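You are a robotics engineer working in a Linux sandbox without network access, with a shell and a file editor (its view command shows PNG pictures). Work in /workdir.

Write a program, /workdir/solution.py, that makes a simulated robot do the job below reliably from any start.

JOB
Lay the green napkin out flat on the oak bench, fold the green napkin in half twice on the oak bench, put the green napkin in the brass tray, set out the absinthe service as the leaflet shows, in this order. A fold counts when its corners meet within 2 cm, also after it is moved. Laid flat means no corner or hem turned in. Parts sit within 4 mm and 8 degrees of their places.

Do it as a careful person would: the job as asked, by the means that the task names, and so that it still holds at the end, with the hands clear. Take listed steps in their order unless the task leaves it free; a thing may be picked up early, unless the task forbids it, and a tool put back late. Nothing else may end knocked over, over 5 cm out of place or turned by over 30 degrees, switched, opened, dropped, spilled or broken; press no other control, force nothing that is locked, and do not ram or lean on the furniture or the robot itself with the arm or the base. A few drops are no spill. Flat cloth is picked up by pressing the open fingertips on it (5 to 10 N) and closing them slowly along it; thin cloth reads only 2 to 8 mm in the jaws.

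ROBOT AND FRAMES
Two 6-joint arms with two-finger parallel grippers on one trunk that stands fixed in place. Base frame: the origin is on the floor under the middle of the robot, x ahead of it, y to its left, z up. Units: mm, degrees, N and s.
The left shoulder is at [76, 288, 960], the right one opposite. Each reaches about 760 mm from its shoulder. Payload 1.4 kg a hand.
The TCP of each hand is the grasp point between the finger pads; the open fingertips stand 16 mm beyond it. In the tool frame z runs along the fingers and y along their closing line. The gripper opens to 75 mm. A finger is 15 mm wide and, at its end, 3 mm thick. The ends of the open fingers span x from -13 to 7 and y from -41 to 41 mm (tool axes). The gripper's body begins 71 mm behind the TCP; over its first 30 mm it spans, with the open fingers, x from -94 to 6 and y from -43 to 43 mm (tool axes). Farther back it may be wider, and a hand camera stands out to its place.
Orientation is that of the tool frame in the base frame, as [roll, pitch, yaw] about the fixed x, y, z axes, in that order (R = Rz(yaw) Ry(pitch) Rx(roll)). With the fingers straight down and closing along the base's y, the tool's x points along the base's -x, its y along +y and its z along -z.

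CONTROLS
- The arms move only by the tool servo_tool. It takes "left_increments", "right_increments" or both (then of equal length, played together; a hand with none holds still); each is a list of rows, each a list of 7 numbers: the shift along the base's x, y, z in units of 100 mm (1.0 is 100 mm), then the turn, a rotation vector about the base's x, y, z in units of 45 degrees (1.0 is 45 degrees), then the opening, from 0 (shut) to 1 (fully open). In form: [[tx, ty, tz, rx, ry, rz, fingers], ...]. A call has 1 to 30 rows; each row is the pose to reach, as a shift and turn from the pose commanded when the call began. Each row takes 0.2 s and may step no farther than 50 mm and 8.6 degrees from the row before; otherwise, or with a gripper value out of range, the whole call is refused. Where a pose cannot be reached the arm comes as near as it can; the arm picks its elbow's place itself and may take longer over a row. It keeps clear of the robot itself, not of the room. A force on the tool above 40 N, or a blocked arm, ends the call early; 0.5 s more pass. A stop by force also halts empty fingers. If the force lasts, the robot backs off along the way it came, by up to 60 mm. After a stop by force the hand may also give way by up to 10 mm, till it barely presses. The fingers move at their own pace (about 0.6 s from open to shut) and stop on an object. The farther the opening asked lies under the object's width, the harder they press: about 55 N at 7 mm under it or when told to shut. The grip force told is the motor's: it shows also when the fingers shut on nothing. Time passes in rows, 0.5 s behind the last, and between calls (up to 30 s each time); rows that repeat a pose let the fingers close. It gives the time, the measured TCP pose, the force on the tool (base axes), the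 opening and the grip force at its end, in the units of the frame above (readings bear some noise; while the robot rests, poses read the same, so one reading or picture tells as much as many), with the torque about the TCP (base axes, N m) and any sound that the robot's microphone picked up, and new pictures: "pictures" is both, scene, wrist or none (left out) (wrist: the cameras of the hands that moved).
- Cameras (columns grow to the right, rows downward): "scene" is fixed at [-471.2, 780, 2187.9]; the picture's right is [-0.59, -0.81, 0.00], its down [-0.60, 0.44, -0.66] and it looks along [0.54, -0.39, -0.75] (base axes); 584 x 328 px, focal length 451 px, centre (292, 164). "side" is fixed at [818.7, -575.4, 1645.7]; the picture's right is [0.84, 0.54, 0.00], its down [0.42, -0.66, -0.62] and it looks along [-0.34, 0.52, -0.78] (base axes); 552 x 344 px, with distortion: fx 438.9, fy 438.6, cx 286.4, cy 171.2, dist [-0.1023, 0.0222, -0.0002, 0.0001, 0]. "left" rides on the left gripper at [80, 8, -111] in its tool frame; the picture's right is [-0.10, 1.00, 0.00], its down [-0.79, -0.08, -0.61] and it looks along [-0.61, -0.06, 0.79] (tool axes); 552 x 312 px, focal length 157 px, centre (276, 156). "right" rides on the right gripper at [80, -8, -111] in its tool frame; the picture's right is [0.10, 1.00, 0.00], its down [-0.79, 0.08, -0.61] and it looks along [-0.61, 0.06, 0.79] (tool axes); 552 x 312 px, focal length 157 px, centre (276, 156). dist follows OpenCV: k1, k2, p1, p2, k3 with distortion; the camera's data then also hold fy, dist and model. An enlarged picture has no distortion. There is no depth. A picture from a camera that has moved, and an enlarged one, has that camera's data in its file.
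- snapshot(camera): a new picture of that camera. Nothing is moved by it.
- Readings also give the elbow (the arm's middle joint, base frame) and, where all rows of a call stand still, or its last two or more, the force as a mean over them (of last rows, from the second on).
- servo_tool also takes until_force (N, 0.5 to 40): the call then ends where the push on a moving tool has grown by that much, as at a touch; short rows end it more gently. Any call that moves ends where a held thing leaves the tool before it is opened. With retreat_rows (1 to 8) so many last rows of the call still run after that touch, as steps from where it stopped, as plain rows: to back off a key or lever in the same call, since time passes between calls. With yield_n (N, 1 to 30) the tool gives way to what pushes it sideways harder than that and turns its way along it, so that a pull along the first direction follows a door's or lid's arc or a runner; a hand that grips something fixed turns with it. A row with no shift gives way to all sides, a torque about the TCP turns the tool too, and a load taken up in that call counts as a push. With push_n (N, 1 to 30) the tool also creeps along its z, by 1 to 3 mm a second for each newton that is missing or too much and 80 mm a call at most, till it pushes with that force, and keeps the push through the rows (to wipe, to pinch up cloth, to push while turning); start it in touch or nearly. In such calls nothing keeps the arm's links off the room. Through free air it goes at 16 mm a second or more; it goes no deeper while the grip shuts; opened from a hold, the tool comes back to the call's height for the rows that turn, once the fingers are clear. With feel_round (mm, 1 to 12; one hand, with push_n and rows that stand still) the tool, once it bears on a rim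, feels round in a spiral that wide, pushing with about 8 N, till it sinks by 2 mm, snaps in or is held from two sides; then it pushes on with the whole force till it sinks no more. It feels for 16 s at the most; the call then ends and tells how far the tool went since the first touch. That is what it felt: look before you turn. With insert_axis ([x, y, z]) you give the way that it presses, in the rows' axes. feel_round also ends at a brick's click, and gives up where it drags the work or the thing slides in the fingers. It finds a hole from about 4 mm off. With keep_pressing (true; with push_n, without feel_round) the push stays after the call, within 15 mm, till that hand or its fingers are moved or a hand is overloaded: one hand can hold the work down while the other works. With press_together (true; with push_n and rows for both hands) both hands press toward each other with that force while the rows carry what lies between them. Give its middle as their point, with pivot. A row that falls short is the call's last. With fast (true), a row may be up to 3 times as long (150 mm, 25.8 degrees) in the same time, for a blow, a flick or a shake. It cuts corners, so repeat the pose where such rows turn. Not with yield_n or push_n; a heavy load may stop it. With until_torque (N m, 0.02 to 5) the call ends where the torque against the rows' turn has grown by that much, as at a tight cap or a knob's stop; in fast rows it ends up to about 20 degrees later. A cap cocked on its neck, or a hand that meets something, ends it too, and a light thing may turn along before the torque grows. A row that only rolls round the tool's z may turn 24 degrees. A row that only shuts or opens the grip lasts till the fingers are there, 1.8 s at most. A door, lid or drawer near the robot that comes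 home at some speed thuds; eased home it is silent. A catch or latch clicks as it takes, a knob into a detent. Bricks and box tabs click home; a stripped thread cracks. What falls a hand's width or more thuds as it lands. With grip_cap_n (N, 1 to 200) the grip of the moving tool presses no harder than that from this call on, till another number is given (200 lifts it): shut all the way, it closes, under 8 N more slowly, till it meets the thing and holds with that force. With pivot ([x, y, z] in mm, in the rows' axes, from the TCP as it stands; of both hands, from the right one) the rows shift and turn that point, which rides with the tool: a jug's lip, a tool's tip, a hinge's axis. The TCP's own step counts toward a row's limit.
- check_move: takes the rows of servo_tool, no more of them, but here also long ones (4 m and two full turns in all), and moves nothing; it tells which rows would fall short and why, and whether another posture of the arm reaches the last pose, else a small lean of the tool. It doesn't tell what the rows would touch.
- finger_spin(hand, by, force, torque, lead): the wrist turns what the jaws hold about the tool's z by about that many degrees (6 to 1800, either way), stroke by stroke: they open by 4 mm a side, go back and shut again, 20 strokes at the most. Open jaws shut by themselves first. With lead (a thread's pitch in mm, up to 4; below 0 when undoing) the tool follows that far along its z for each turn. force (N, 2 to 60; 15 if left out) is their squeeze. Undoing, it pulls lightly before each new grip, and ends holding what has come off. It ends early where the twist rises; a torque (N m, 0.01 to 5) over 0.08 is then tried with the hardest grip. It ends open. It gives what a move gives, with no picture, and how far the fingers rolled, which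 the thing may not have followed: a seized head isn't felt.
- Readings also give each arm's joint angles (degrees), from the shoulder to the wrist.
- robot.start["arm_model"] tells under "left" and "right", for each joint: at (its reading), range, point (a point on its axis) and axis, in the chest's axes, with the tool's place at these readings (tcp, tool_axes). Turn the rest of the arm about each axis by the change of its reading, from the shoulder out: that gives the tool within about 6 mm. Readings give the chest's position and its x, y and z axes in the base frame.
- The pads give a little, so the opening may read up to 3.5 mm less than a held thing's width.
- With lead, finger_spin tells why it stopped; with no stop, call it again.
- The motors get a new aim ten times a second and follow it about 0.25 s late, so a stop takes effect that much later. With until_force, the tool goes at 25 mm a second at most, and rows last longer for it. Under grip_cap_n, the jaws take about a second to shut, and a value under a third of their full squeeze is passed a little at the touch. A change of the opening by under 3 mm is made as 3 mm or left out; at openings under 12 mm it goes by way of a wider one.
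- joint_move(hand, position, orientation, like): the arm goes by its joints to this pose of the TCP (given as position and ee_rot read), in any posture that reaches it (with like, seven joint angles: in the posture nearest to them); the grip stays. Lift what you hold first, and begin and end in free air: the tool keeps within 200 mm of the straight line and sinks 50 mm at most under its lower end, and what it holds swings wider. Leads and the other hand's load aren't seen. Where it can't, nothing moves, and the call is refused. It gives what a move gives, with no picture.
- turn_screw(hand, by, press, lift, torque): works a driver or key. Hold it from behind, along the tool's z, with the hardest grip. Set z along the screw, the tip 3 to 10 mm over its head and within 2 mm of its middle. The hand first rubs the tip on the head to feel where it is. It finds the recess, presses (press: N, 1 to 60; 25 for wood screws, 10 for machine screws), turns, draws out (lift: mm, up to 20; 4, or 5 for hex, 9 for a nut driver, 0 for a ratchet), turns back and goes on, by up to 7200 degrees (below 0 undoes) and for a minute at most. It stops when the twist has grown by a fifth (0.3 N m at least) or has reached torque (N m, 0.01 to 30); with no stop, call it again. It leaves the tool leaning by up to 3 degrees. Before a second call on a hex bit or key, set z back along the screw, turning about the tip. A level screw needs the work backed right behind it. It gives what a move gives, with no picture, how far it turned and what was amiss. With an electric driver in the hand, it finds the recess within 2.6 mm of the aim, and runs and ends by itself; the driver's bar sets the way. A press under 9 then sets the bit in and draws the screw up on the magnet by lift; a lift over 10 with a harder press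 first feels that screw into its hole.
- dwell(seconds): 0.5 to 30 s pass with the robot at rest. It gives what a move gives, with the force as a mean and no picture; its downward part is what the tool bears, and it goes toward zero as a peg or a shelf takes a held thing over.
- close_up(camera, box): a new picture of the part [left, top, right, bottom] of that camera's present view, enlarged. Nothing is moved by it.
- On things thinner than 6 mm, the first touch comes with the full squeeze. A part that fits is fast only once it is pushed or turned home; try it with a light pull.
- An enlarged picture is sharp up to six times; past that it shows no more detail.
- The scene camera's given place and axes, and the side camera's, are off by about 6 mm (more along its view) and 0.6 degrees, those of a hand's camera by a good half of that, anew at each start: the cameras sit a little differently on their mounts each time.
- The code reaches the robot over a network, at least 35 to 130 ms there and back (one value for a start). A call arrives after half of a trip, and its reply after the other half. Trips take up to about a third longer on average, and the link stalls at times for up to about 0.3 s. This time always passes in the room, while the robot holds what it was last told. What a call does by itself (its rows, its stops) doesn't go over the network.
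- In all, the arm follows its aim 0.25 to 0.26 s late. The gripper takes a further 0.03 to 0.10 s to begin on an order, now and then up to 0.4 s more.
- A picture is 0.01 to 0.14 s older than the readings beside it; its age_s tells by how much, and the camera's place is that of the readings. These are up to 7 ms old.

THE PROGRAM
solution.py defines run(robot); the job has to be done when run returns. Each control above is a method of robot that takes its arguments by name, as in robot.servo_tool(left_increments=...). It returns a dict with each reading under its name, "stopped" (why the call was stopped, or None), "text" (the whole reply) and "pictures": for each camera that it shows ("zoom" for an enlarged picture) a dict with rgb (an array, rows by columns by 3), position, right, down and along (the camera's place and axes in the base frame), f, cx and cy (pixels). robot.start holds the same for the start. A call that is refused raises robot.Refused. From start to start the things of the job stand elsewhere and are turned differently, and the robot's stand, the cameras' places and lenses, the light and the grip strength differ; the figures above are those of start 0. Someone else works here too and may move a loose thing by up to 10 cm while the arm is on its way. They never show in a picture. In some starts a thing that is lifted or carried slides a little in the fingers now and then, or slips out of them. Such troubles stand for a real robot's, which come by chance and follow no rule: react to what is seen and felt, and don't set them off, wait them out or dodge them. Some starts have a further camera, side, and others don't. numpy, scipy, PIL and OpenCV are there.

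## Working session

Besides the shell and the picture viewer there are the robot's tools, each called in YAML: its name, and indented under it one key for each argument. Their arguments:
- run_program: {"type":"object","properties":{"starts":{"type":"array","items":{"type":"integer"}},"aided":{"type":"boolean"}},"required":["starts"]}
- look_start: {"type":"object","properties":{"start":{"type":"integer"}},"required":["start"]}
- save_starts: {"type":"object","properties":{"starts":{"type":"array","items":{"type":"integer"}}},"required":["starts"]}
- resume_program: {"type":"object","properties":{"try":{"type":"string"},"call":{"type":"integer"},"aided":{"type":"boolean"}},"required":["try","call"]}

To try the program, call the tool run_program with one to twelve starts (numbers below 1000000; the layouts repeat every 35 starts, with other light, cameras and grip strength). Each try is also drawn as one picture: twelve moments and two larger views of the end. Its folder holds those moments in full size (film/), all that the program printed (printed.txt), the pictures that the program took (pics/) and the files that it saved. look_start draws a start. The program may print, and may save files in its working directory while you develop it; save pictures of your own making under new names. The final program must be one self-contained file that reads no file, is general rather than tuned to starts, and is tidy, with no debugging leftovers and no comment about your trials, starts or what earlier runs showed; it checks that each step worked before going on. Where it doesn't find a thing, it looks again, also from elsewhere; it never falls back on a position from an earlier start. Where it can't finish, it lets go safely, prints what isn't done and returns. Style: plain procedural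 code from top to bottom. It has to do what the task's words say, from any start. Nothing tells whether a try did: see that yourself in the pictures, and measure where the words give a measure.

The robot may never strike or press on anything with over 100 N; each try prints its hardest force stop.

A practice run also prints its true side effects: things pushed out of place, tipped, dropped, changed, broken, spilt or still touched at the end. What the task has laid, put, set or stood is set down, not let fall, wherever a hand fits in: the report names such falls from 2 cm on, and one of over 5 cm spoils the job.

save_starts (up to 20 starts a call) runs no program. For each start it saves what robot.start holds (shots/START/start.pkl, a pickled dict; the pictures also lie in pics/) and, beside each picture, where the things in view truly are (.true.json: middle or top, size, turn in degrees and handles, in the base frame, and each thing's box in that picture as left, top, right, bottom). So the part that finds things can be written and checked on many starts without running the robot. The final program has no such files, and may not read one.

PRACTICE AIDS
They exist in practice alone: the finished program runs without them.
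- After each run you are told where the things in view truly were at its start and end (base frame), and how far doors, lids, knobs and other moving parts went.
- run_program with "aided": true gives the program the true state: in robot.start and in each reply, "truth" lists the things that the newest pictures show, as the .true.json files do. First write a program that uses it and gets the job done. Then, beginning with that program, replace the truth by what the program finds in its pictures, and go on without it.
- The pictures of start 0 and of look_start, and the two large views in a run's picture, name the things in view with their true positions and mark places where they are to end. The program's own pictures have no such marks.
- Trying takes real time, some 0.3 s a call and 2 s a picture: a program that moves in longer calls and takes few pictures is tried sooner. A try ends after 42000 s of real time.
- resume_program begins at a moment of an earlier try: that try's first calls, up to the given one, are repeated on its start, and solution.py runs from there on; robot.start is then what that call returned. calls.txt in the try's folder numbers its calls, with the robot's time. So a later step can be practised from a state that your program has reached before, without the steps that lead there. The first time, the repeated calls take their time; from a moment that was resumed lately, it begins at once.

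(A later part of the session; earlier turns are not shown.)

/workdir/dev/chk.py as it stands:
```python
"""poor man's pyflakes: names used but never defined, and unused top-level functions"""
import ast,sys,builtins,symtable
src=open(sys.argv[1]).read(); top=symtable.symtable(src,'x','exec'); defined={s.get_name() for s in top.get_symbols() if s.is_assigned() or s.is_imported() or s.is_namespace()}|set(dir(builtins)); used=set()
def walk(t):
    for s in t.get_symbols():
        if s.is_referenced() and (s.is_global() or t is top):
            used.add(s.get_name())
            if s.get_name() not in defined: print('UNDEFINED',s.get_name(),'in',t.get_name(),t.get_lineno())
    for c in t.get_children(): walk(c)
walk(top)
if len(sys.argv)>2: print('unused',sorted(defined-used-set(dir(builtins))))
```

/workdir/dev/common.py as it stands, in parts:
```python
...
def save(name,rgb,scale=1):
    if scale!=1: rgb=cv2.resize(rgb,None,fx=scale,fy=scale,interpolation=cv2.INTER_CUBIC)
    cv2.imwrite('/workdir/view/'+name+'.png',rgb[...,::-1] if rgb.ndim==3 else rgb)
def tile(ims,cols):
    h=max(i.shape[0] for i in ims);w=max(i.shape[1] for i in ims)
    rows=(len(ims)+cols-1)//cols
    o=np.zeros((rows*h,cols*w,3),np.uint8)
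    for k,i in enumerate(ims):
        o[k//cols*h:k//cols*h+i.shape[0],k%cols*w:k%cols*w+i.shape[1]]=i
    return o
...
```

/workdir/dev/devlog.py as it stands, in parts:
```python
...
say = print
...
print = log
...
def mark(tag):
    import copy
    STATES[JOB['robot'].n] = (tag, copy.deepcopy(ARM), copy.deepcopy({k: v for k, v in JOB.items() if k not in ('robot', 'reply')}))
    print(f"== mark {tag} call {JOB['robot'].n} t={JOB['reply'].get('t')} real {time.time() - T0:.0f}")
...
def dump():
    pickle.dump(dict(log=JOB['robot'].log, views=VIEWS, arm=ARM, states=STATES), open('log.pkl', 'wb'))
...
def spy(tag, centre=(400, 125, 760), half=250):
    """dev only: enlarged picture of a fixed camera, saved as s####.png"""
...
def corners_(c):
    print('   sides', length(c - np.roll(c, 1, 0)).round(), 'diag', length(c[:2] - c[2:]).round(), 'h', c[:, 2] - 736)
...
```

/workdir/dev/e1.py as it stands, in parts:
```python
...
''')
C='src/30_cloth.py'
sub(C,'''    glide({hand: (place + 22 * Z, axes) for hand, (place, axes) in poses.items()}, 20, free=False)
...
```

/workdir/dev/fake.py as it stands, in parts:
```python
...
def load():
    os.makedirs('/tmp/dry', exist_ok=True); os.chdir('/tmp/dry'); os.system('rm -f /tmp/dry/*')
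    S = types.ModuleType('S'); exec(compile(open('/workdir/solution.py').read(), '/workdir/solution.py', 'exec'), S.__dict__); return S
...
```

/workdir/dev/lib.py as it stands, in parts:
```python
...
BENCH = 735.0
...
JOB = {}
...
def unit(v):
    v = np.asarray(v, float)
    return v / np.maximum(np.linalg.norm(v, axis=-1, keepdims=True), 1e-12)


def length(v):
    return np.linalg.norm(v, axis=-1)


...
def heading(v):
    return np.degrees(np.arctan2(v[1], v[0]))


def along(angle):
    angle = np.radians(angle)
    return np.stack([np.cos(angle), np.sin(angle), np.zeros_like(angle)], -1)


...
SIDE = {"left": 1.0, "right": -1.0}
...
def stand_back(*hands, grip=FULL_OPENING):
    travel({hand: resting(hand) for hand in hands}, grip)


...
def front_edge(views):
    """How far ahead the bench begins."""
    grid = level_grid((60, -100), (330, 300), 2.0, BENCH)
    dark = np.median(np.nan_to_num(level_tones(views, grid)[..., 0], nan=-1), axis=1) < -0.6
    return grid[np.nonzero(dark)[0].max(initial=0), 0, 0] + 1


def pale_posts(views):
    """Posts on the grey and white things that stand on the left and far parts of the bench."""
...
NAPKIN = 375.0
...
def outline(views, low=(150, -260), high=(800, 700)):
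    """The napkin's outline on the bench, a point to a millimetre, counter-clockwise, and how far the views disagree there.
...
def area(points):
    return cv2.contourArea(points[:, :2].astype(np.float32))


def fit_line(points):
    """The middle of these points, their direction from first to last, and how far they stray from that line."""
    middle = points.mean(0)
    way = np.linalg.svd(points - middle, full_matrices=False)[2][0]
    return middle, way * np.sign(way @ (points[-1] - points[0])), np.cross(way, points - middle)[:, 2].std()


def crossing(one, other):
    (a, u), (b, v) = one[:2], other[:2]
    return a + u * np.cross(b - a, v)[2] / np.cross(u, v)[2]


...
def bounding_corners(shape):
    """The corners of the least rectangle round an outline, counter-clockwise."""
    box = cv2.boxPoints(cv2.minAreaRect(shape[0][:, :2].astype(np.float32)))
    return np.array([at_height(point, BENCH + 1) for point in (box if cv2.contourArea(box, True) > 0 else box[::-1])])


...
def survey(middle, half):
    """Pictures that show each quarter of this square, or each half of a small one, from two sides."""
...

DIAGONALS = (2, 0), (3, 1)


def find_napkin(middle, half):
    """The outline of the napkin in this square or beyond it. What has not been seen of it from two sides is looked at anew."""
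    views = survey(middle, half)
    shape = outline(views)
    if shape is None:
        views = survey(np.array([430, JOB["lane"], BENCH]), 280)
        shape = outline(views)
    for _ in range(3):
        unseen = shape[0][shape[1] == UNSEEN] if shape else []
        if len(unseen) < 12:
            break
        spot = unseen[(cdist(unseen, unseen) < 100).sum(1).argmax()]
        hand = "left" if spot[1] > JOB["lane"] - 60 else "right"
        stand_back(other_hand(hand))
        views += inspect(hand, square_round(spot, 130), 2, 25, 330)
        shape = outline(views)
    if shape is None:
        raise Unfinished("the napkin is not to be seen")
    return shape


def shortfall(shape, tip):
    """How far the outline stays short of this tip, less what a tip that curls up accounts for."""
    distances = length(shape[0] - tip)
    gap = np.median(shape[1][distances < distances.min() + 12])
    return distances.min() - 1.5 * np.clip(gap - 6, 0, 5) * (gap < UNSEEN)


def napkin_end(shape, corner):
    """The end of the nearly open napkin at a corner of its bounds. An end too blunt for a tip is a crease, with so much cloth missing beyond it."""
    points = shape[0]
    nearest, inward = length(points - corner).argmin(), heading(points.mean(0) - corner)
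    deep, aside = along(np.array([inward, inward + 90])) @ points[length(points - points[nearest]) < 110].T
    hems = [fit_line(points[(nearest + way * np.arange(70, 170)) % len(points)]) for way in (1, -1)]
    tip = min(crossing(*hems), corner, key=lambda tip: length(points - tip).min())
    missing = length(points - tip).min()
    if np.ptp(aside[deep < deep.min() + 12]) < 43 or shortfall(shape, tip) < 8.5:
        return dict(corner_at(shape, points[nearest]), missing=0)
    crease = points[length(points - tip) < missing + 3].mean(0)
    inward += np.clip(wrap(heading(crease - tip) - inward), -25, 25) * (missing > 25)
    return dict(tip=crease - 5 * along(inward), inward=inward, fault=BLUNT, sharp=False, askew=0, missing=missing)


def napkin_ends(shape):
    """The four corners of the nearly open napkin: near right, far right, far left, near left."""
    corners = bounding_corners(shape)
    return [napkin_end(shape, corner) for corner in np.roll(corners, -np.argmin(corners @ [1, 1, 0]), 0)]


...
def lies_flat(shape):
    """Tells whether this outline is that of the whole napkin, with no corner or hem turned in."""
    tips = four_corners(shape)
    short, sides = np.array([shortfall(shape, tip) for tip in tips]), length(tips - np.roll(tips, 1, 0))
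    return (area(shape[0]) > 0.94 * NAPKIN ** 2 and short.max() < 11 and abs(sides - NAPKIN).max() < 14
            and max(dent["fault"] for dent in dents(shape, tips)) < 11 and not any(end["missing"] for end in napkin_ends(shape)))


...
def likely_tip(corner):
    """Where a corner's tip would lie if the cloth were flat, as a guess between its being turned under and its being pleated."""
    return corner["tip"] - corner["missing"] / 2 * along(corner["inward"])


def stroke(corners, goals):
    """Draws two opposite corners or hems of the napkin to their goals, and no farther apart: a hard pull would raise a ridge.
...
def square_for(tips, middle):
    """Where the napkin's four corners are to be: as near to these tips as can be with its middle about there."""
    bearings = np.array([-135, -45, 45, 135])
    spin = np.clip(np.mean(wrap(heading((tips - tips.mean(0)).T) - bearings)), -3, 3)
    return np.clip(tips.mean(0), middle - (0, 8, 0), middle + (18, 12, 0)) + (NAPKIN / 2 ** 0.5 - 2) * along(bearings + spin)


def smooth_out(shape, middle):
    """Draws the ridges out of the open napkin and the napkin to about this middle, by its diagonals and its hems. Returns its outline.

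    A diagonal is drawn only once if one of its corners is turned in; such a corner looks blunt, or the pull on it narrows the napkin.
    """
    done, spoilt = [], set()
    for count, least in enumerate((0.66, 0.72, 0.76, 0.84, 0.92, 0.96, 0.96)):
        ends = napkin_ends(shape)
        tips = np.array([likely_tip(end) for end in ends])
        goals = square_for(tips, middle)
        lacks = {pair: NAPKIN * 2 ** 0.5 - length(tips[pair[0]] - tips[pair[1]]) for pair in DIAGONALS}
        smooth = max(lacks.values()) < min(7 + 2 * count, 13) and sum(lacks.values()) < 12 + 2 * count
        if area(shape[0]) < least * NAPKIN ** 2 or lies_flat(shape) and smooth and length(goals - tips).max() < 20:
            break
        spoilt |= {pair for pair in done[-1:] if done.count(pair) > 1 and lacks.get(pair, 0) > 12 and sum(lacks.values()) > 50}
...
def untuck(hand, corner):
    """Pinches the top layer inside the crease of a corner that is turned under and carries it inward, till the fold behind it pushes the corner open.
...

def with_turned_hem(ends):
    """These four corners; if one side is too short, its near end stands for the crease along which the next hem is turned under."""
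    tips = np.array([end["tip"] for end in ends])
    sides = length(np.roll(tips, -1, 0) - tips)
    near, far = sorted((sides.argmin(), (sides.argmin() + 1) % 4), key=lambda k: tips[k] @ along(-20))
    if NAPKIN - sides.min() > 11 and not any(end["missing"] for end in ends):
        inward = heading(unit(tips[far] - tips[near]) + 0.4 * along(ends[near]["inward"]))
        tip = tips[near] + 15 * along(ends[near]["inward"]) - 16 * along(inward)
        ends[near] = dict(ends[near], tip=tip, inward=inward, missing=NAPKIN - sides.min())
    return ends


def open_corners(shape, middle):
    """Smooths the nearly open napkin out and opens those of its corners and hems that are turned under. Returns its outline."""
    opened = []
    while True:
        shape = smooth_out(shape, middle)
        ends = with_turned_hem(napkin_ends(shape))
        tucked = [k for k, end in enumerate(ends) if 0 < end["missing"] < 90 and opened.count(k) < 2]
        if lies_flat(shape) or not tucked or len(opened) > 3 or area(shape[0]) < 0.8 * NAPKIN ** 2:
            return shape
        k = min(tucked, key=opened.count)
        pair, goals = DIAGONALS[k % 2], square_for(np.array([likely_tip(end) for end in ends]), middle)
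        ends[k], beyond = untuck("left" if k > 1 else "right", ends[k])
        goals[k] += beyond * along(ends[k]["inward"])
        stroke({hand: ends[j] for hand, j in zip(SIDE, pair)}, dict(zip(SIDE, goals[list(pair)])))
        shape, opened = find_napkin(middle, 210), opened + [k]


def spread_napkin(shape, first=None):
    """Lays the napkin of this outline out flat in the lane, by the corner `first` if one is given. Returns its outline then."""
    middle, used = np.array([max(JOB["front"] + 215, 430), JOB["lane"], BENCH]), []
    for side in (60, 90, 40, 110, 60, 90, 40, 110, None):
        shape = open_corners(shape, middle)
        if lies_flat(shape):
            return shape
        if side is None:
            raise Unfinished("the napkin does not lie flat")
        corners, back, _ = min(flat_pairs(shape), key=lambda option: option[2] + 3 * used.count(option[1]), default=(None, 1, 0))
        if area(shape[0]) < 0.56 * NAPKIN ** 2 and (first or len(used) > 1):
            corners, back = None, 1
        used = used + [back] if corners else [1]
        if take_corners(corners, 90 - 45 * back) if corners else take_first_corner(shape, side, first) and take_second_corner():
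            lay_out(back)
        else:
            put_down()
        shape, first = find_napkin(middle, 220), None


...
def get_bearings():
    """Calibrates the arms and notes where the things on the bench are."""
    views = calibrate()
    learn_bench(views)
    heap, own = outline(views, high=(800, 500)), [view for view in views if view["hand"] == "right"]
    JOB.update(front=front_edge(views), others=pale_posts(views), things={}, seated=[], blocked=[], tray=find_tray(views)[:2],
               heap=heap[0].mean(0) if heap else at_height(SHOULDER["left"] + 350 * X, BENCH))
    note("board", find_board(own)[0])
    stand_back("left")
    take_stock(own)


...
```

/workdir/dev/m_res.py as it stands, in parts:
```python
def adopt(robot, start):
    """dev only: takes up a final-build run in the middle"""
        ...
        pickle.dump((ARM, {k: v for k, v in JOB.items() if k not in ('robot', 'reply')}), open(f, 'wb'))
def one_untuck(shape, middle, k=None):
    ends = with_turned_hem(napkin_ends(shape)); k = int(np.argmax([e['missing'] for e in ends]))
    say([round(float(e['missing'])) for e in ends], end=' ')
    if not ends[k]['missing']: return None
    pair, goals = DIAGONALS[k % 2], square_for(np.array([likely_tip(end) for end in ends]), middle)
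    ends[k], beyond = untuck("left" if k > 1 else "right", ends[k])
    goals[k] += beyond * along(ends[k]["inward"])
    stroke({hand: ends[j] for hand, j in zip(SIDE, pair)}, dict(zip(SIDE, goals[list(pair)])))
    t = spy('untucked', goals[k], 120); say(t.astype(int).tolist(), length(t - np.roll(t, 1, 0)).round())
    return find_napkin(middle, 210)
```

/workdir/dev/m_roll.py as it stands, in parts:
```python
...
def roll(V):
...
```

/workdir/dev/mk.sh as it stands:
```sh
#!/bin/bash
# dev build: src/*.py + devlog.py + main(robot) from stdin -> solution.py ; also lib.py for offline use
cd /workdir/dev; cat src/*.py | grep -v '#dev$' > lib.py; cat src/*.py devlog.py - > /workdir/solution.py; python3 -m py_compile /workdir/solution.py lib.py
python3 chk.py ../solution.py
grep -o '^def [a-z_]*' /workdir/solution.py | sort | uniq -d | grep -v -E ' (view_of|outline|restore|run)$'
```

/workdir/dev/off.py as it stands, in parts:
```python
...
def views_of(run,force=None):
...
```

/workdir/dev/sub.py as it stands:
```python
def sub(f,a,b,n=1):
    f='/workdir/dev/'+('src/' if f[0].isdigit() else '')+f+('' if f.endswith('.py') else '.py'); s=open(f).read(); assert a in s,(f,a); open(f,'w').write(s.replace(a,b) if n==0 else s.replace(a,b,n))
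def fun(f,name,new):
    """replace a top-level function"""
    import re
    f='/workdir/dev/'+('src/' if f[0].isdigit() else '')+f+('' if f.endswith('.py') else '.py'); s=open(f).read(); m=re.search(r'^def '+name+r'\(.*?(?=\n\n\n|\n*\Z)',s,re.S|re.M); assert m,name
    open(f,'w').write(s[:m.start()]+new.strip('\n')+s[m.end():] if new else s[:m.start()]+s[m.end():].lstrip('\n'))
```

```bash
cd /workdir/dev; python3 - <<'E'
import os
os.environ['NP']='30'
from off import *
V=views_of('136_start1110')
a,j=pickle.load(open('adopt_1110.pkl','rb')); j['bench']=JOB['bench']; j['lane']=60.; j['front']=front_edge(V[:24]); j['others']=pale_posts(V[:24]); print(j['bench'],j['front'],len(j['others']))
j['posts']=list(j['others'])+[(330,-250,32,834),(431,-276,30,856),(295,-312,18,824),(292,-187,16,775),(421,-425,10,850)]+[(566,-314+k,45,790) for k in (-75,-25,25,75)]; j['things']={}
pickle.dump((a,j),open('adopt_1110.pkl','wb'))
S=pickle.load(open('shapes136.pkl','rb'))
for k,sh in S.items():
    if sh is None or area(sh[0])<.85*NAPKIN**2: continue
    e=napkin_ends(sh); tips=np.array([x['tip'] for x in e]); sides=length(np.roll(tips,-1,0)-tips)
    if any(x['missing'] for x in e): continue
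    idx=[length(sh[0]-t).argmin() for t in tips]; g=[];w=[]
    for i in range(4):
        r=(idx[i]+np.arange(15,(idx[(i+1)%4]-idx[i])%len(sh[0])-15))%len(sh[0]); g.append(np.median(sh[1][r])); p=sh[0][r]; w.append(length(p-ndimage.gaussian_filter1d(p,12,axis=0,mode='nearest'))[25:-25].mean())
    if k[0]=='1110' and k[1]>1400 or k[0]=='1113' and k[1]>1700: continue
    print(k,f'{area(sh[0])/NAPKIN**2:.2f}','RFLN short',(NAPKIN-sides).round().astype(int),'gap',np.round(g,1),'wavy',np.round(w,2))
E
```

```text
{'left': array([ 4.90527478, -0.24214005, -0.34830669]), 'right': array([ 4.8978398 , -0.24911904, -0.32850407])} 229.0 63
('1110', 467) 0.96 RFLN short [ 3 25  7  5] gap [4.5 4.5 7.  2.5] wavy [0.22 0.19 0.25 0.24]
('1110', 754) 0.92 RFLN short [29  5 39 22] gap [4.5 5.4 6.5 2.5] wavy [0.4  0.17 0.24 0.22]
('1110', 781) 0.94 RFLN short [15 19 27 10] gap [4.5 5.5 6.5 3.5] wavy [0.25 0.19 0.23 0.31]
('1110', 815) 0.89 RFLN short [17 10 28 15] gap [4.5 4.5 7.5 3.5] wavy [0.29 0.22 0.26 0.44]
('1110', 849) 0.94 RFLN short [18  8 16  5] gap [4.8 5.5 6.5 3.5] wavy [0.24 0.23 0.18 0.28]
('1110', 884) 0.91 RFLN short [14  7 29 11] gap [5.1 3.5 7.5 2.5] wavy [0.23 0.22 0.21 0.28]
('1110', 963) 0.96 RFLN short [21  6  7  6] gap [5.4 6.5 7.5 3.5] wavy [0.24 0.26 0.36 0.31]
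('1110', 995) 0.95 RFLN short [16  8  4  3] gap [5.5 3.9 6.5 2.5] wavy [0.21 0.21 0.25 0.21]
('1110', 1027) 0.95 RFLN short [17  7  8  5] gap [5.4 5.5 7.5 2.5] wavy [0.19 0.2  0.26 0.23]
('1110', 1060) 0.96 RFLN short [18  5  2  1] gap [4.5 5.7 5.8 2.5] wavy [0.24 0.17 0.19 0.25]
('1110', 1091) 0.95 RFLN short [17  8  4  1] gap [5.2 4.7 6.5 2.5] wavy [0.17 0.18 0.18 0.26]
('1110', 1195) 0.95 RFLN short [19  7  9  6] gap [4.5 4.5 7.5 2.8] wavy [0.22 0.25 0.3  0.18]
('1110', 1229) 0.92 RFLN short [20  6 11 10] gap [5.5 4.5 8.5 2.5] wavy [0.26 0.25 0.35 0.24]
('1110', 1262) 0.96 RFLN short [18  7  3  1] gap [4.5 4.5 6.9 3.4] wavy [0.3  0.21 0.18 0.22]
('1110', 1296) 0.93 RFLN short [19  5 10  5] gap [4.5 4.5 7.5 2.5] wavy [0.31 0.22 0.31 0.25]
('1110', 1346) 0.91 RFLN short [23  6 28  4] gap [4.5 4.5 8.1 2.5] wavy [0.21 0.26 0.41 0.19]
('1110', 1373) 0.88 RFLN short [22 23 24  4] gap [5.5 3.6 6.5 2.5] wavy [0.35 0.36 0.33 0.27]
('1113', 449) 0.91 RFLN short [17 12 24 37] gap [2.5 2.9 3.8 3.5] wavy [0.43 0.58 0.33 0.45]
('1113', 479) 0.88 RFLN short [ 9 14 23 39] gap [7.8 4.5 5.7 2.5] wavy [0.61 0.33 0.24 0.28]
('1113', 508) 0.88 RFLN short [11 17 16 39] gap [7.5 3.5 6.5 1.8] wavy [0.68 0.41 0.32 0.29]
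('1113', 535) 0.88 RFLN short [10 15 27 34] gap [2.5 3.5 3.8 3.1] wavy [0.37 0.58 0.3  0.36]
('1113', 1210) 0.90 RFLN short [ 2 42 16 14] gap [4.5 3.5 7.  1.5] wavy [0.25 0.28 0.34 0.29]
('1113', 1266) 0.88 RFLN short [ 5 43 25 19] gap [4.5 5.  8.  2.5] wavy [0.26 0.31 0.38 0.34]
('1113', 1347) 0.89 RFLN short [-1 41 29 16] gap [ 6.1  4.8 10.   2.5] wavy [0.29 0.24 0.49 0.31]
('1113', 1423) 0.86 RFLN short [ 6 44 34 23] gap [5.5 5.5 7.9 2.5] wavy [0.3  0.29 0.44 0.33]
('1113', 1483) 0.88 RFLN short [ 3 42 27 19] gap [4.5 6.5 9.3 2.5] wavy [0.26 0.28 0.47 0.31]
('1113', 1511) 0.86 RFLN short [ 4 45 32 13] gap [5.5 4.9 8.6 2.5] wavy [0.28 0.4  0.46 0.32]
('1113', 1543) 0.89 RFLN short [ 1 42 23 19] gap [5.5 5.5 9.5 2.5] wavy [0.3  0.3  0.42 0.32]
('1113', 1618) 0.89 RFLN short [ 2 46 21 16] gap [5.5 4.4 9.4 2.1] wavy [0.29 0.44 0.37 0.3 ]
('1113', 1680) 0.86 RFLN short [ 7 44 24 25] gap [6.6 4.5 8.5 2.9] wavy [0.32 0.36 0.27 0.38]
('1108', 407) 0.94 RFLN short [30  4  3 27] gap [4.5 5.5 2.5 3.5] wavy [0.42 0.19 0.13 0.24]
('1108', 436) 0.95 RFLN short [14  7  7 11] gap [5.5 4.5 2.6 3.5] wavy [0.33 0.19 0.19 0.21]
('1108', 467) 0.95 RFLN short [13  2  3 25] gap [4.5 5.5 2.5 3.6] wavy [0.47 0.23 0.12 0.26]
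('1108', 496) 0.95 RFLN short [11 11  8 19] gap [5.3 4.5 2.9 3.5] wavy [0.45 0.25 0.16 0.18]
('1108', 577) 0.93 RFLN short [15 11 14 31] gap [5.1 5.5 2.5 4. ] wavy [0.46 0.25 0.16 0.32]
('1108', 606) 0.91 RFLN short [11  4 25 23] gap [5.1 4.3 3.  3.5] wavy [0.45 0.21 0.25 0.26]
('1108', 684) 0.92 RFLN short [29  2  6 34] gap [5.5 5.9 2.5 3.5] wavy [0.49 0.19 0.17 0.27]
('1108', 714) 0.94 RFLN short [14  2  7 20] gap [5.3 4.4 2.5 2.7] wavy [0.42 0.18 0.18 0.24]
('1108', 760) 0.98 RFLN short [10  2  1 10] gap [5.5 5.5 2.5 3.5] wavy [0.26 0.23 0.16 0.25]
('1108', 789) 0.99 RFLN short [ 5  4 -1  4] gap [3.7 5.5 2.5 3.5] wavy [0.22 0.21 0.16 0.22]
('1101', 236) 0.95 RFLN short [12 19 15 11] gap [5.5 2.5 2.5 2.5] wavy [0.51 0.29 0.32 0.21]
('1101', 266) 0.97 RFLN short [17  6 -3  1] gap [3.6 4.2 5.5 2.5] wavy [0.45 0.28 0.19 0.26]
('1101', 299) 0.98 RFLN short [7 4 7 1] gap [4.5 4.7 2.5 2.5] wavy [0.31 0.32 0.19 0.24]
('1101', 333) 0.99 RFLN short [4 2 4 0] gap [4.5 4.7 2.5 1.9] wavy [0.28 0.33 0.24 0.2 ]
('1101', 387) 0.89 RFLN short [60  0 36  0] gap [2.7 2.5 1.5 3.8] wavy [0.47 0.18 0.27 0.3 ]
('1101', 414) 0.97 RFLN short [29  1  0 -1] gap [3.5 3.5 3.5 2.5] wavy [0.33 0.2  0.16 0.2 ]
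('1101', 445) 0.99 RFLN short [ 6  9  1 -1] gap [3.5 4.5 2.5 1.5] wavy [0.34 0.41 0.25 0.2 ]
('1101', 498) 0.85 RFLN short [71 -1 54 -3] gap [2.5 2.5 1.5 4.5] wavy [0.69 0.19 0.35 0.26]
('1101', 525) 0.96 RFLN short [25  0 14 -2] gap [3.5 3.8 4.1 2.5] wavy [0.6  0.19 0.23 0.18]
('1101', 558) 0.99 RFLN short [ 4 10  2  2] gap [3.5 4.5 2.5 1.6] wavy [0.39 0.42 0.27 0.2 ]
('1101', 610) 0.89 RFLN short [42 -3 55 -3] gap [3.2 2.5 1.6 4.5] wavy [0.55 0.2  0.35 0.3 ]
('1101', 638) 0.98 RFLN short [14  0  9 -1] gap [3.1 4.5 4.3 2.5] wavy [0.41 0.22 0.19 0.2 ]
('1101', 669) 0.99 RFLN short [4 5 5 0] gap [3.5 4.5 2.6 2.5] wavy [0.38 0.31 0.31 0.21]
('1101', 722) 0.91 RFLN short [35  5 43 -1] gap [4.5 4.5 5.5 4.5] wavy [0.68 0.25 0.28 0.24]
```

resume_program:
  try: "136_start1110"
  call: 294
  aided: true

```text
start 1110: the program ran to its end; ended at 847 s after 86 calls; force stops 0; side effects: none; picture: runs/139_start1110/film.png
truly, at the start (base frame, mm): green napkin middle [549.0, 54.0, 758.0], its own corners [[486.0, 65.0, 736.0], [538.0, -54.0, 736.0], [542.0, 59.0, 806.0], [560.0, 176.0, 736.0]], 18% lying open; oak bench top [637.0, 170.0, 735.0], turned -90.0 degrees; linen tray top [455.0, 392.0, 739.0], turned -119.0 degrees; walnut serving plank middle [566.0, -314.0, 766.0], turned -90.0 degrees; reservoir glass middle [453.0, -185.0, 789.0], turned 175.0 degrees; small carafe middle [431.0, -276.0, 800.0], turned -21.0 degrees; absinthe miniature middle [295.0, -312.0, 784.0], turned -25.0 degrees; dripper bowl middle [364.0, -171.0, 754.0], turned 72.0 degrees; absinthe sugar cube middle [382.0, -427.0, 752.0], turned -98.0 degrees; carafe stopper middle [292.0, -187.0, 759.0], turned 112.0 degrees; stirrer middle [421.0, -425.0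, 803.0], turned -90.0 degrees; absinthe board middle [451.0, -313.0, 753.0], turned -90.0 degrees; brass tray middle [455.0, 392.0, 746.0], turned -119.0 degrees
truly, at the end (base frame, mm): green napkin middle [444.0, 77.0, 737.0], its own corners [[272.0, 262.0, 736.0], [282.0, -110.0, 736.0], [651.0, -94.0, 736.0], [570.0, 253.0, 736.0]], 87% lying open; oak bench top [637.0, 170.0, 735.0], turned -90.0 degrees; linen tray top [456.0, 434.0, 739.0], turned -122.0 degrees; walnut serving plank middle [566.0, -314.0, 766.0], turned -90.0 degrees; reservoir glass middle [330.0, -250.0, 789.0], turned 175.0 degrees; small carafe middle [431.0, -276.0, 800.0], turned -21.0 degrees; absinthe miniature middle [295.0, -312.0, 784.0], turned -25.0 degrees; dripper bowl middle [452.0, -360.0, 756.0], turned 76.0 degrees; absinthe sugar cube middle [382.0, -427.0, 752.0], turned -98.0 degrees; carafe stopper middle [292.0, -187.0, 759.0], turned 112.0 degrees; stirrer middle [421.0, -425.0, 803.0], turned -90.0 degrees; brass tray middle [456.0, 434.0, 746.0], turned -122.0 degrees; absinthe board middle [451.0, -313.0, 753.0], turned -90.0 degrees
[[257, 248, 736], [285, -123, 736], [654, -100, 736], [615, 259, 736]] [358. 372. 370. 361.]
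[0, 0, 0, 16] untuck l 16 [[272, 262, 736], [282, -110, 736], [651, -94, 736], [570, 253, 736]] [298. 372. 369. 356.]
[0, 0, 11, 0]
```

```bash
cd /workdir/dev; grep -v "renewed" ../runs/139_start1110/dev.txt | cut -c1-170 | head -30; python3 - <<'E'
from lib import *
import pickle
S=pickle.load(open('shapes136.pkl','rb'))
def stats(shape):
    points=shape[0]; corners=bounding_corners(shape); out=[]
    for corner,e in zip(np.roll(corners,-np.argmin(corners@[1,1,0]),0),napkin_ends(shape)):
        nearest, inward = length(points - corner).argmin(), heading(points.mean(0) - corner)
        deep, aside = along(np.array([inward, inward + 90])) @ points[length(points - points[nearest]) < 110].T
        hems = [fit_line(points[(nearest + way * np.arange(70, 170)) % len(points)]) for way in (1, -1)]
        tip = min(crossing(*hems), corner, key=lambda tip: length(points - tip).min())
        out.append(f"{np.ptp(aside[deep<deep.min()+12]):.0f}/{length(points-tip).min():.0f}/{shortfall(shape,tip):.0f}{'' if e['sharp'] else 'b'}{'M' if e['missing'] else ''}".ljust(12))
    return ''.join(out)
for k,sh in S.items():
    if sh is None or area(sh[0])<.9*NAPKIN**2 or k[1]>1100 or k[0]=='1113': continue
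    print(k,stats(sh))
E
```

```text
first #3 [[257, 248, 736], [285, -123, 736], [654, -100, 736], [615, 259, 736]] 0.97 747.0
   unseen 61 [631. 232. 736.]
   take 0 left lean 0 body->-180 cam->-99 q=[  6.  20. 144.  17.  90.  87.]
   pinched at [304. 228. 767.] [251. 237. 736.]
pinched #41 [[302, 247, 753], [284, -121, 736], [654, -95, 736], [609, 260, 736]] 0.94 781.0
   tips [305. 229. 774.]
carry #44 [[302, 248, 760], [282, -119, 736], [654, -95, 736], [609, 260, 736]] 0.94 789.0
   tips [322. 226. 760.]
carry #47 [[320, 245, 746], [282, -119, 736], [654, -95, 736], [609, 260, 736]] 0.93 775.0
   tips [348. 221. 753.]
carry #50 [[339, 241, 747], [281, -116, 736], [654, -95, 736], [609, 260, 736]] 0.9 768.0
   tips [402. 215. 743.]
carry #53 [[393, 236, 740], [279, -103, 736], [654, -95, 736], [609, 260, 736]] 0.84 761.0
opened #58 [[381, 241, 738], [279, -104, 736], [654, -95, 736], [609, 260, 736]] 0.86 761.0
   stroke 2 [-106.   25.] left lean 0 body->-180 cam->130 q=[ 19.  38. 111.  31.  90. -31.] 19 [-3. -3.] right lean 22 body->-160 cam->-56 q=[  25.   70.   53.   35.   92
   pulled 9 6
untucked #67 [[272, 262, 736], [282, -110, 736], [651, -94, 736], [570, 253, 736]] 0.87 757.0
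('1110', 296) 29/4/4      30/5/5      48/15/15bM  30/9/9      
('1110', 331) 31/1/1      30/8/8      47/12/12bM  31/6/6      
('1110', 383) 29/1/1      32/7/7      46/12/12bM  29/4/4      
('1110', 433) 27/3/3      30/5/5      47/17/16bM  29/3/3      
('1110', 467) 28/1/1      27/4/4      46/10/3     29/3/3      
('1110', 501) 28/1/1      30/7/7      47/15/12bM  28/3/3      
('1110', 594) 30/2/2      31/7/7      36/7/5      79/32/25bM  
('1110', 629) 29/2/2      32/5/5      37/4/4      76/32/26bM  
('1110', 658) 29/4/4      33/3/3      36/6/5      94/39/31bM  
('1110', 754) 29/4/4      30/0/0      42/6/6      34/19/19b   
('1110', 781) 30/4/4      26/3/3      48/5/-0     35/16/16b   
('1110', 849) 28/4/4      28/1/1      37/1/-5     33/8/8      
('1110', 884) 29/4/4      25/3/3      39/1/-5     33/10/10    
('1110', 963) 31/4/4      27/0/0      38/9/9      32/6/6      
('1110', 995) 29/3/3      29/2/2      36/9/9      32/3/3      
('1110', 1027) 30/3/3      30/1/1      37/8/8      31/2/2      
('1110', 1060) 29/4/4      28/1/1      37/8/8      30/1/1      
('1110', 1091) 28/2/2      27/0/0      37/7/7      30/2/2      
('1108', 407) 41/20/20b   26/3/3      28/2/2      29/0/0      
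('1108', 436) 38/17/17    23/1/1      27/0/0      27/1/1      
('1108', 467) 40/19/19b   24/0/0      29/1/1      28/2/2      
('1108', 496) 40/18/18b   31/4/3      29/0/0      25/2/2      
('1108', 577) 39/18/18b   27/3/3      26/1/1      35/13/13    
('1108', 606) 40/19/19b   24/0/0      28/4/4      29/7/7      
('1108', 684) 42/20/20b   32/1/1      27/0/0      28/3/3      
('1108', 714) 36/17/17b   31/2/2      26/4/4      25/1/1      
('1108', 760) 34/13/13    28/4/4      27/2/2      26/2/2      
('1108', 789) 34/6/6      29/3/3      27/3/3      26/2/2      
('1101', 236) 37/6/6      29/1/0      29/3/3      29/2/2      
('1101', 266) 31/1/1      26/5/5      30/3/3      26/1/1      
('1101', 299) 30/1/1      28/0/0      28/2/2      25/3/3      
('1101', 333) 32/3/3      31/1/1      29/2/2      28/3/3      
('1101', 414) 31/3/3      29/0/0      30/2/2      27/3/3      
('1101', 445) 31/4/4      30/1/1      29/2/2      27/4/4      
('1101', 525) 31/5/5      30/1/1      28/1/1      29/3/3      
('1101', 558) 29/3/3      30/1/1      29/1/1      28/4/4      
('1101', 638) 32/3/3      27/1/1      29/2/2      28/3/3      
('1101', 669) 31/3/3      31/1/1      29/3/3      28/3/3      
('1101', 722) 29/4/3      30/1/1      30/2/2      23/3/3      
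```

```bash
cd /workdir/dev; python3 - <<'E'
from common import *
fs=sorted(glob.glob('/workdir/runs/139_start1110/s0*.png')); ims=[cv2.resize(cv2.imread(f)[...,::-1],(400,250),interpolation=cv2.INTER_AREA) for f in fs]
ims+=[cv2.resize(cv2.imread(f)[60:260,116:436,::-1],(400,250),interpolation=cv2.INTER_CUBIC) for f in sorted(glob.glob('/workdir/runs/139_start1110/pics/*_left.png'))[-5:]]
ims+=[cv2.resize(cv2.imread(f)[...,::-1],(400,250),interpolation=cv2.INTER_AREA) for f in sorted(glob.glob('/workdir/runs/139_start1110/o0*.png'))]
while len(ims)%4: ims.append(ims[0]*0)
save('z',tile(ims,4))
E
```

```text
(no output)
```

View /workdir/view/z.png

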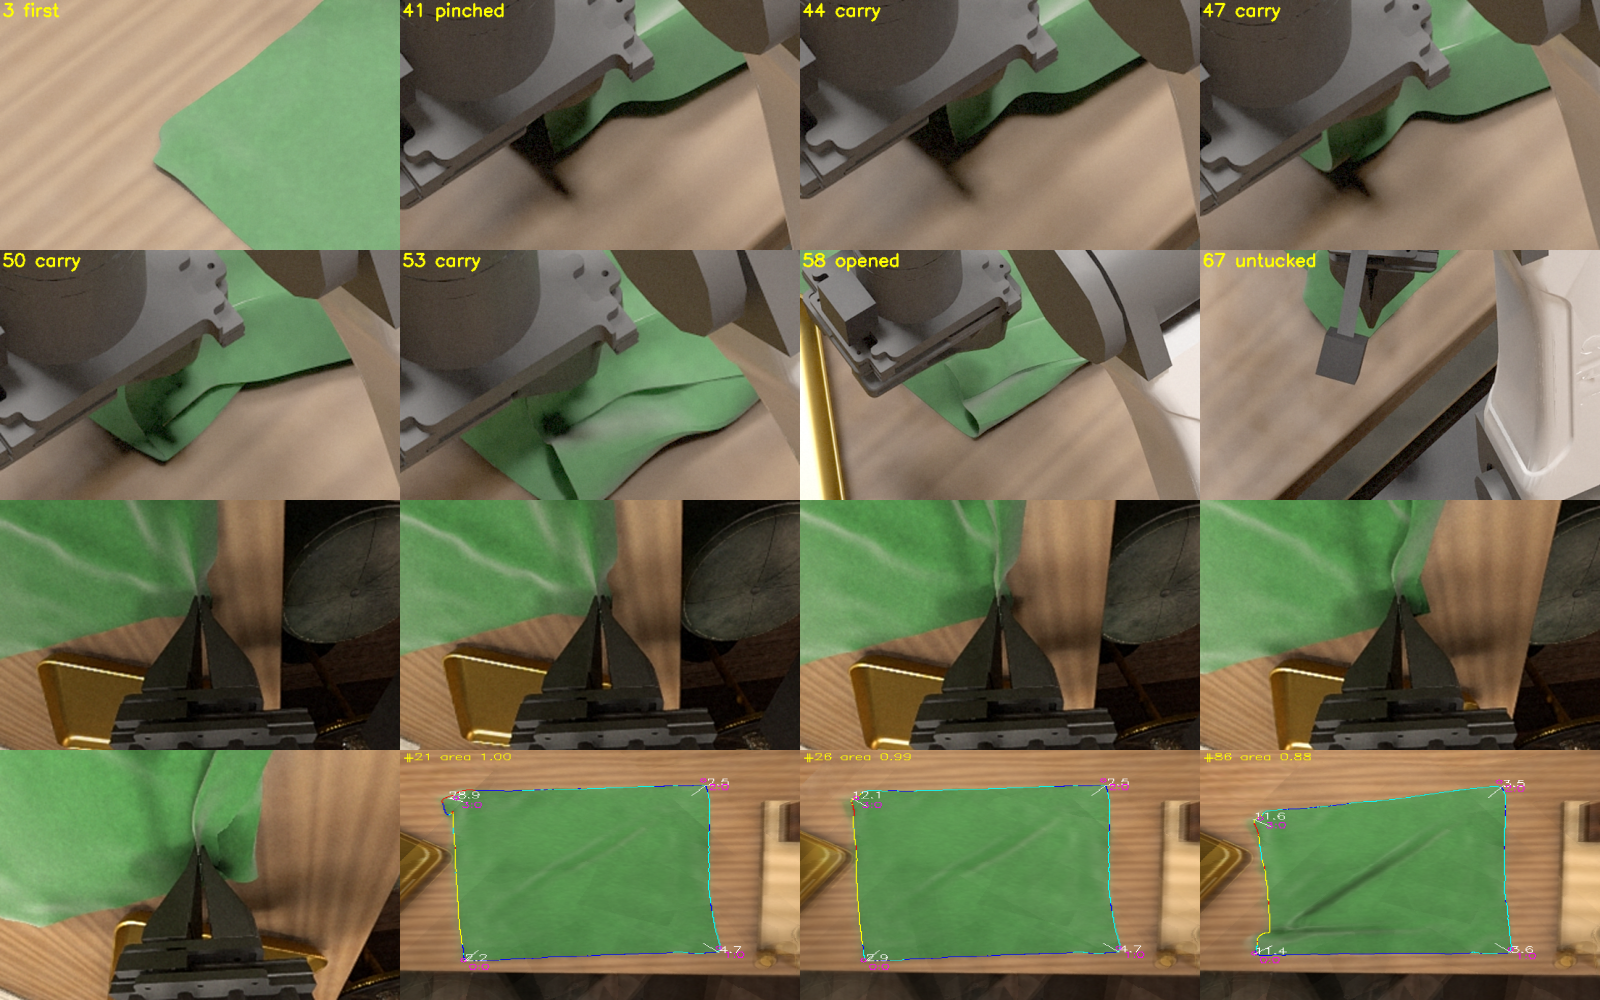

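```bash
cd /workdir/dev; python3 - <<'E'
from sub import *
f='30_cloth'
sub(f,'''def napkin_end(shape, corner):
    """The end of the nearly open napkin at a corner of its bounds. An end too blunt for a tip is a crease, with so much cloth missing beyond it."""''',
'''def napkin_end(shape, corner, wary):
    """The end of the nearly open napkin at a corner of its bounds.

    An end too blunt for a tip is a crease, with so much cloth missing beyond it; to the wary, so is one that might only be curled.
    """''')
sub(f,'''    if np.ptp(aside[deep < deep.min() + 12]) < 43 or shortfall(shape, tip) < 8.5:
''','''    width = np.ptp(aside[deep < deep.min() + 12])
    if width < 39 or not wary and (width < 43 or shortfall(shape, tip) < 8.5):
''')
sub(f,'sharp=False, askew=0, missing=missing)','sharp=False, askew=0, missing=max(missing, 8.5))')
sub(f,'def napkin_ends(shape):','def napkin_ends(shape, wary=False):')
sub(f,'napkin_end(shape, corner) for','napkin_end(shape, corner, wary) for')
fun(f,'with_turned_hem','''
def waviness(shape, start, end):
    """How wavy an outline is from one of its corners to the next."""
    first, last = cdist([start, end], shape[0]).argmin(1)
    strays = length(shape[0] - ndimage.gaussian_filter1d(shape[0], 12, axis=0, mode="wrap"))
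    return np.roll(strays, -first)[40:max(41, (last - first) % len(strays) - 40)].mean()


def likely_tucks(shape):
    """The places at which the nearly open napkin may be turned under, the likeliest first: each is a corner's number and the crease there.

    If one side is too short, the hem at one of its ends is turned under, and most likely the wavier one.
    """
    ends = napkin_ends(shape)
    tucks = sorted(((k, end) for k, end in enumerate(napkin_ends(shape, wary=True)) if end["missing"]), key=lambda tuck: -ends[tuck[0]]["missing"])
    tips = np.array([end["tip"] for end in ends])
    lacks = NAPKIN - length(tips - np.roll(tips, 1, 0))
    k = lacks.argmax()
    hems = (waviness(shape, tips[k], tips[k - 3]), k, k - 1), (waviness(shape, tips[k - 2], tips[k - 1]), (k - 1) % 4, k)
    if lacks[k] > 11 and not any(end["missing"] for end in ends):
        for _, near, far in sorted(hems, reverse=True):
            inward = heading(unit(tips[far] - tips[near]) + 0.4 * along(ends[near]["inward"]))
            tip = tips[near] + 15 * along(ends[near]["inward"]) - 16 * along(inward)
            tucks.append((near, dict(ends[near], tip=tip, inward=inward, missing=lacks[k])))
    return [(k, end) for k, end in tucks if end["missing"] < 90]
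''')
fun(f,'open_corners','''
def open_corner(shape, middle, k, crease):
    """Opens what is turned under along this crease at the napkin's corner number k, and draws that corner's diagonal out again."""
    ends, pair = napkin_ends(shape), DIAGONALS[k % 2]
    ends[k] = crease
    goals = square_for(np.array([likely_tip(end) for end in ends]), middle)
    JOB['shape'] = shape; mark('tucked')  #dev
    ends[k], beyond = untuck("left" if k > 1 else "right", crease)
    goals[k] += beyond * along(crease["inward"])
    stroke({hand: ends[j] for hand, j in zip(SIDE, pair)}, dict(zip(SIDE, goals[list(pair)])))
    t = spy('untucked', (420, JOB['lane'], 760), 290); corners_(t); say(length(t - np.roll(t, 1, 0)).astype(int), end=' ')  #dev


def open_corners(shape, middle):
    """Smooths the nearly open napkin out and opens those of its corners and hems that are turned under. Returns its outline."""
    shape, opened = smooth_out(shape, middle, 0.66), []
    while len(opened) < 4 and JOB["surveys"] < PATIENCE and area(shape[0]) > 0.8 * NAPKIN ** 2 and not lies_flat(shape):
        tucks = [(k, crease) for k, crease in likely_tucks(shape) if opened.count(k) < 2 + (napkin_ends(shape)[k]["missing"] > 0)]
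        if not tucks:
            break
        open_corner(shape, middle, *tucks[0])
        shape, opened = smooth_out(find_napkin(middle, 210), middle, 0.56), opened + [tucks[0][0]]
    return shape
''')
sub(f,'def smooth_out(shape, middle):','def smooth_out(shape, middle, least):')
sub(f,'''Returns its outline.

    A diagonal is drawn only''','''Returns its outline.

    It has to cover at least that share of its full area to begin with, and more after each stroke.
    A diagonal is drawn only''')
sub(f,'enumerate((0.66, 0.72,','enumerate((least, least + 0.06,')
sub(f,'DIAGONALS = (2, 0), (3, 1)\n','DIAGONALS = (2, 0), (3, 1)\nPATIENCE = 36  # after so many surveys, a napkin that does not lie flat is given up\n')
sub(f,'''    views = survey(middle, half)
    shape = outline(views)
    if shape is None:
        views''','''    JOB["surveys"] += 1
    views = survey(middle, half)
    shape = outline(views)
    if shape is None:
        views''')
sub(f,'        if side is None:\n','        if side is None or JOB["surveys"] >= PATIENCE:\n')
sub('60_run','seated=[], blocked=[],','seated=[], blocked=[], surveys=0,')
fun('m_res','one_untuck','''
def one_untuck(shape, middle):
    tucks = likely_tucks(shape); say([(int(k), round(float(e['missing']))) for k, e in tucks], end=' ')
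    open_corner(shape, middle, *tucks[0])
    stand_back(*SIDE); t = spy('end', tucks[0][1]['tip'], 120); say(t.astype(int).tolist())
''')
E
cat > m_tmp.py <<'E'
def main(robot):
    adopt(robot, 1110); JOB['slow'] = True; JOB['surveys'] = 0
    middle = np.array([max(JOB["front"] + 215, 430), JOB["lane"], BENCH])
    one_untuck(pickle.load(open('/workdir/dev/shapes136.pkl', 'rb'))['1110', 331], middle)
E
cat m_res.py m_tmp.py | ./mk.sh; python3 - <<'E'
from lib import *
import pickle
S=pickle.load(open('shapes136.pkl','rb'))
for k,sh in S.items():
    if sh is None or area(sh[0])<.8*NAPKIN**2 or k[1]>1300 or k[0]=='1101' or lies_flat(sh): continue
    print(k[0][-2:],k[1],[(int(j),round(float(e['missing']))) for j,e in likely_tucks(sh)],end='; ')
E
```

```text
10 296 [(2, 15)]; 10 331 [(2, 12)]; 10 383 [(2, 12)]; 10 433 [(2, 17)]; 10 467 [(2, 10), (2, 25), (1, 25)]; 10 501 [(2, 15)]; 10 566 [(3, 31), (2, 9)]; 10 594 [(3, 32)]; 10 629 [(3, 32)]; 10 658 [(3, 39)]; 10 754 [(2, 8), (3, 39), (2, 39)]; 10 781 [(2, 8), (3, 27), (2, 27)]; 10 815 [(2, 8), (3, 28), (2, 28)]; 10 849 [(0, 18), (1, 18)]; 10 884 [(3, 29), (2, 29)]; 10 963 [(0, 21), (1, 21)]; 10 995 [(0, 16), (1, 16)]; 10 1027 [(0, 17), (1, 17)]; 10 1060 [(0, 18), (1, 18)]; 10 1091 [(0, 17), (1, 17)]; 10 1140 [(0, 40)]; 10 1168 [(0, 26)]; 10 1195 [(1, 19), (0, 19)]; 10 1229 [(1, 20), (0, 20)]; 10 1262 [(0, 18), (1, 18)]; 10 1296 [(0, 19), (1, 19)]; 13 449 [(0, 37), (3, 37)]; 13 479 [(0, 39), (3, 39)]; 13 508 [(0, 39), (3, 39)]; 13 535 [(0, 34), (3, 34)]; 13 608 [(0, 32), (1, 8)]; 13 636 [(0, 18), (2, 44), (3, 44)]; 13 680 [(0, 65)]; 13 707 [(0, 46), (1, 10)]; 13 735 [(0, 9)]; 13 762 [(0, 8), (0, 85), (3, 85)]; 13 1079 [(3, 18), (1, 8)]; 13 1106 [(3, 18), (1, 8)]; 13 1155 [(3, 22)]; 13 1184 [(3, 21)]; 13 1210 [(3, 18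), (2, 42), (1, 42)]; 13 1239 [(3, 16)]; 13 1266 [(2, 43), (1, 43)]; 08 329 [(0, 40)]; 08 359 [(0, 27)]; 08 407 [(0, 20), (0, 30), (1, 30)]; 08 467 [(0, 19), (0, 25), (3, 25)]; 08 496 [(0, 18), (0, 19), (3, 19)]; 08 577 [(0, 18), (0, 31), (3, 31)]; 08 606 [(0, 19), (3, 25), (2, 25)]; 08 684 [(0, 20), (0, 34), (3, 34)]; 08 714 [(0, 20), (3, 20)]; 
```

resume_program:
  try: "136_start1110"
  call: 294
  aided: true

```text
start 1110: the program ran to its end; ended at 749 s after 45 calls; force stops 0; side effects: none; picture: runs/140_start1110/film.png
truly, at the start (base frame, mm): green napkin middle [549.0, 54.0, 758.0], its own corners [[486.0, 65.0, 736.0], [538.0, -54.0, 736.0], [542.0, 59.0, 806.0], [560.0, 176.0, 736.0]], 18% lying open; oak bench top [637.0, 170.0, 735.0], turned -90.0 degrees; linen tray top [455.0, 392.0, 739.0], turned -119.0 degrees; walnut serving plank middle [566.0, -314.0, 766.0], turned -90.0 degrees; reservoir glass middle [453.0, -185.0, 789.0], turned 175.0 degrees; small carafe middle [431.0, -276.0, 800.0], turned -21.0 degrees; absinthe miniature middle [295.0, -312.0, 784.0], turned -25.0 degrees; dripper bowl middle [364.0, -171.0, 754.0], turned 72.0 degrees; absinthe sugar cube middle [382.0, -427.0, 752.0], turned -98.0 degrees; carafe stopper middle [292.0, -187.0, 759.0], turned 112.0 degrees; stirrer middle [421.0, -425.0, 803.0], turned -90.0 degrees; absinthe board middle [451.0, -313.0, 753.0], turned -90.0 degrees; brass tray middle [455.0, 392.0, 746.0], turned -119.0 degrees
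truly, at the end (base frame, mm): green napkin middle [461.0, 77.0, 736.0], its own corners [[270.0, 247.0, 736.0], [284.0, -125.0, 736.0], [655.0, -93.0, 736.0], [615.0, 259.0, 735.0]], 96% lying open; oak bench top [637.0, 170.0, 735.0], turned -90.0 degrees; linen tray top [456.0, 434.0, 739.0], turned -122.0 degrees; walnut serving plank middle [566.0, -314.0, 766.0], turned -90.0 degrees; reservoir glass middle [330.0, -250.0, 789.0], turned 175.0 degrees; small carafe middle [431.0, -276.0, 800.0], turned -21.0 degrees; absinthe miniature middle [295.0, -312.0, 784.0], turned -25.0 degrees; dripper bowl middle [452.0, -360.0, 756.0], turned 76.0 degrees; absinthe sugar cube middle [382.0, -427.0, 752.0], turned -98.0 degrees; carafe stopper middle [292.0, -187.0, 759.0], turned 112.0 degrees; stirrer middle [421.0, -425.0, 803.0], turned -90.0 degrees; absinthe board middle [451.0, -313.0, 753.0], turned -90.0 degrees; brass tray middle [456.0, 434.0, 746.0], turned -122.0 degrees
[(2, 12)] untuck l 12 [345 372 372 354] [[270, 247, 736], [284, -125, 736], [655, -93, 736], [615, 259, 735]]
```

```bash
cd /workdir/dev; cat > ss.py <<'E'
import sys
from common import *
r=sys.argv[1]
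fs=sorted(glob.glob(f'/workdir/runs/{r}/s0*.png')); ims=[cv2.resize(cv2.imread(f)[...,::-1],(400,250),interpolation=cv2.INTER_AREA) for f in fs]
ims+=[cv2.resize((255*(cv2.imread(f)[105:205,196:356,::-1]/255)**.7).astype(np.uint8),(400,250),interpolation=cv2.INTER_CUBIC) for f in sorted(glob.glob(f'/workdir/runs/{r}/pics/*_left.png'))[-5:-1]]
while len(ims)%4: ims.append(ims[0]*0)
save('z',tile(ims,4))
E
python3 ss.py 140_start1110; grep -v "renewed" ../runs/140_start1110/dev.txt | cut -c1-170 | head -30
```

```text
== mark tucked call 2 t=678.4 real 1
   take 12 left lean 24 body->138 cam->138 q=[  5.  64.  59.  37.  76. -34.]
   pinched at [591. 216. 772.] [622. 259. 736.]
pinched #16 [[259, 249, 736], [285, -123, 736], [655, -97, 736], [591, 222, 755]] 0.96 790.0
   tips [592. 215. 780.]
carry #19 [[260, 250, 736], [285, -123, 736], [655, -97, 736], [593, 221, 763]] 0.95 798.0
   tips [579. 202. 764.]
carry #22 [[260, 250, 736], [285, -123, 736], [655, -97, 736], [581, 210, 745]] 0.94 783.0
   tips [561. 183. 757.]
carry #25 [[260, 250, 736], [285, -123, 736], [655, -97, 736], [574, 202, 743]] 0.93 776.0
   tips [523. 142. 746.]
carry #28 [[260, 250, 736], [285, -123, 736], [655, -97, 736], [538, 163, 737]] 0.88 765.0
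opened #33 [[260, 250, 736], [285, -123, 736], [655, -97, 736], [543, 164, 745]] 0.9 754.0
   stroke 11 [73. 92.] left lean 12 body->164 cam->60 q=[  21.   53.   83.   32.   91. -100.] 0 [-1. -2.] right lean 0 body->-180 cam->-140 q=[ 40.  35. 116.  29.  90.  -
   pulled 9 2
   pulled 2 1
untucked #43 [[270, 247, 736], [284, -125, 736], [655, -93, 736], [615, 259, 735]] 0.96 745.0
   sides [345. 372. 372. 354.] diag [514. 507.] h [ 0.  0.  0. -1.]
end #45 [[270, 247, 736], [284, -125, 736], [655, -93, 736], [615, 259, 735]] 0.96 745.0
```

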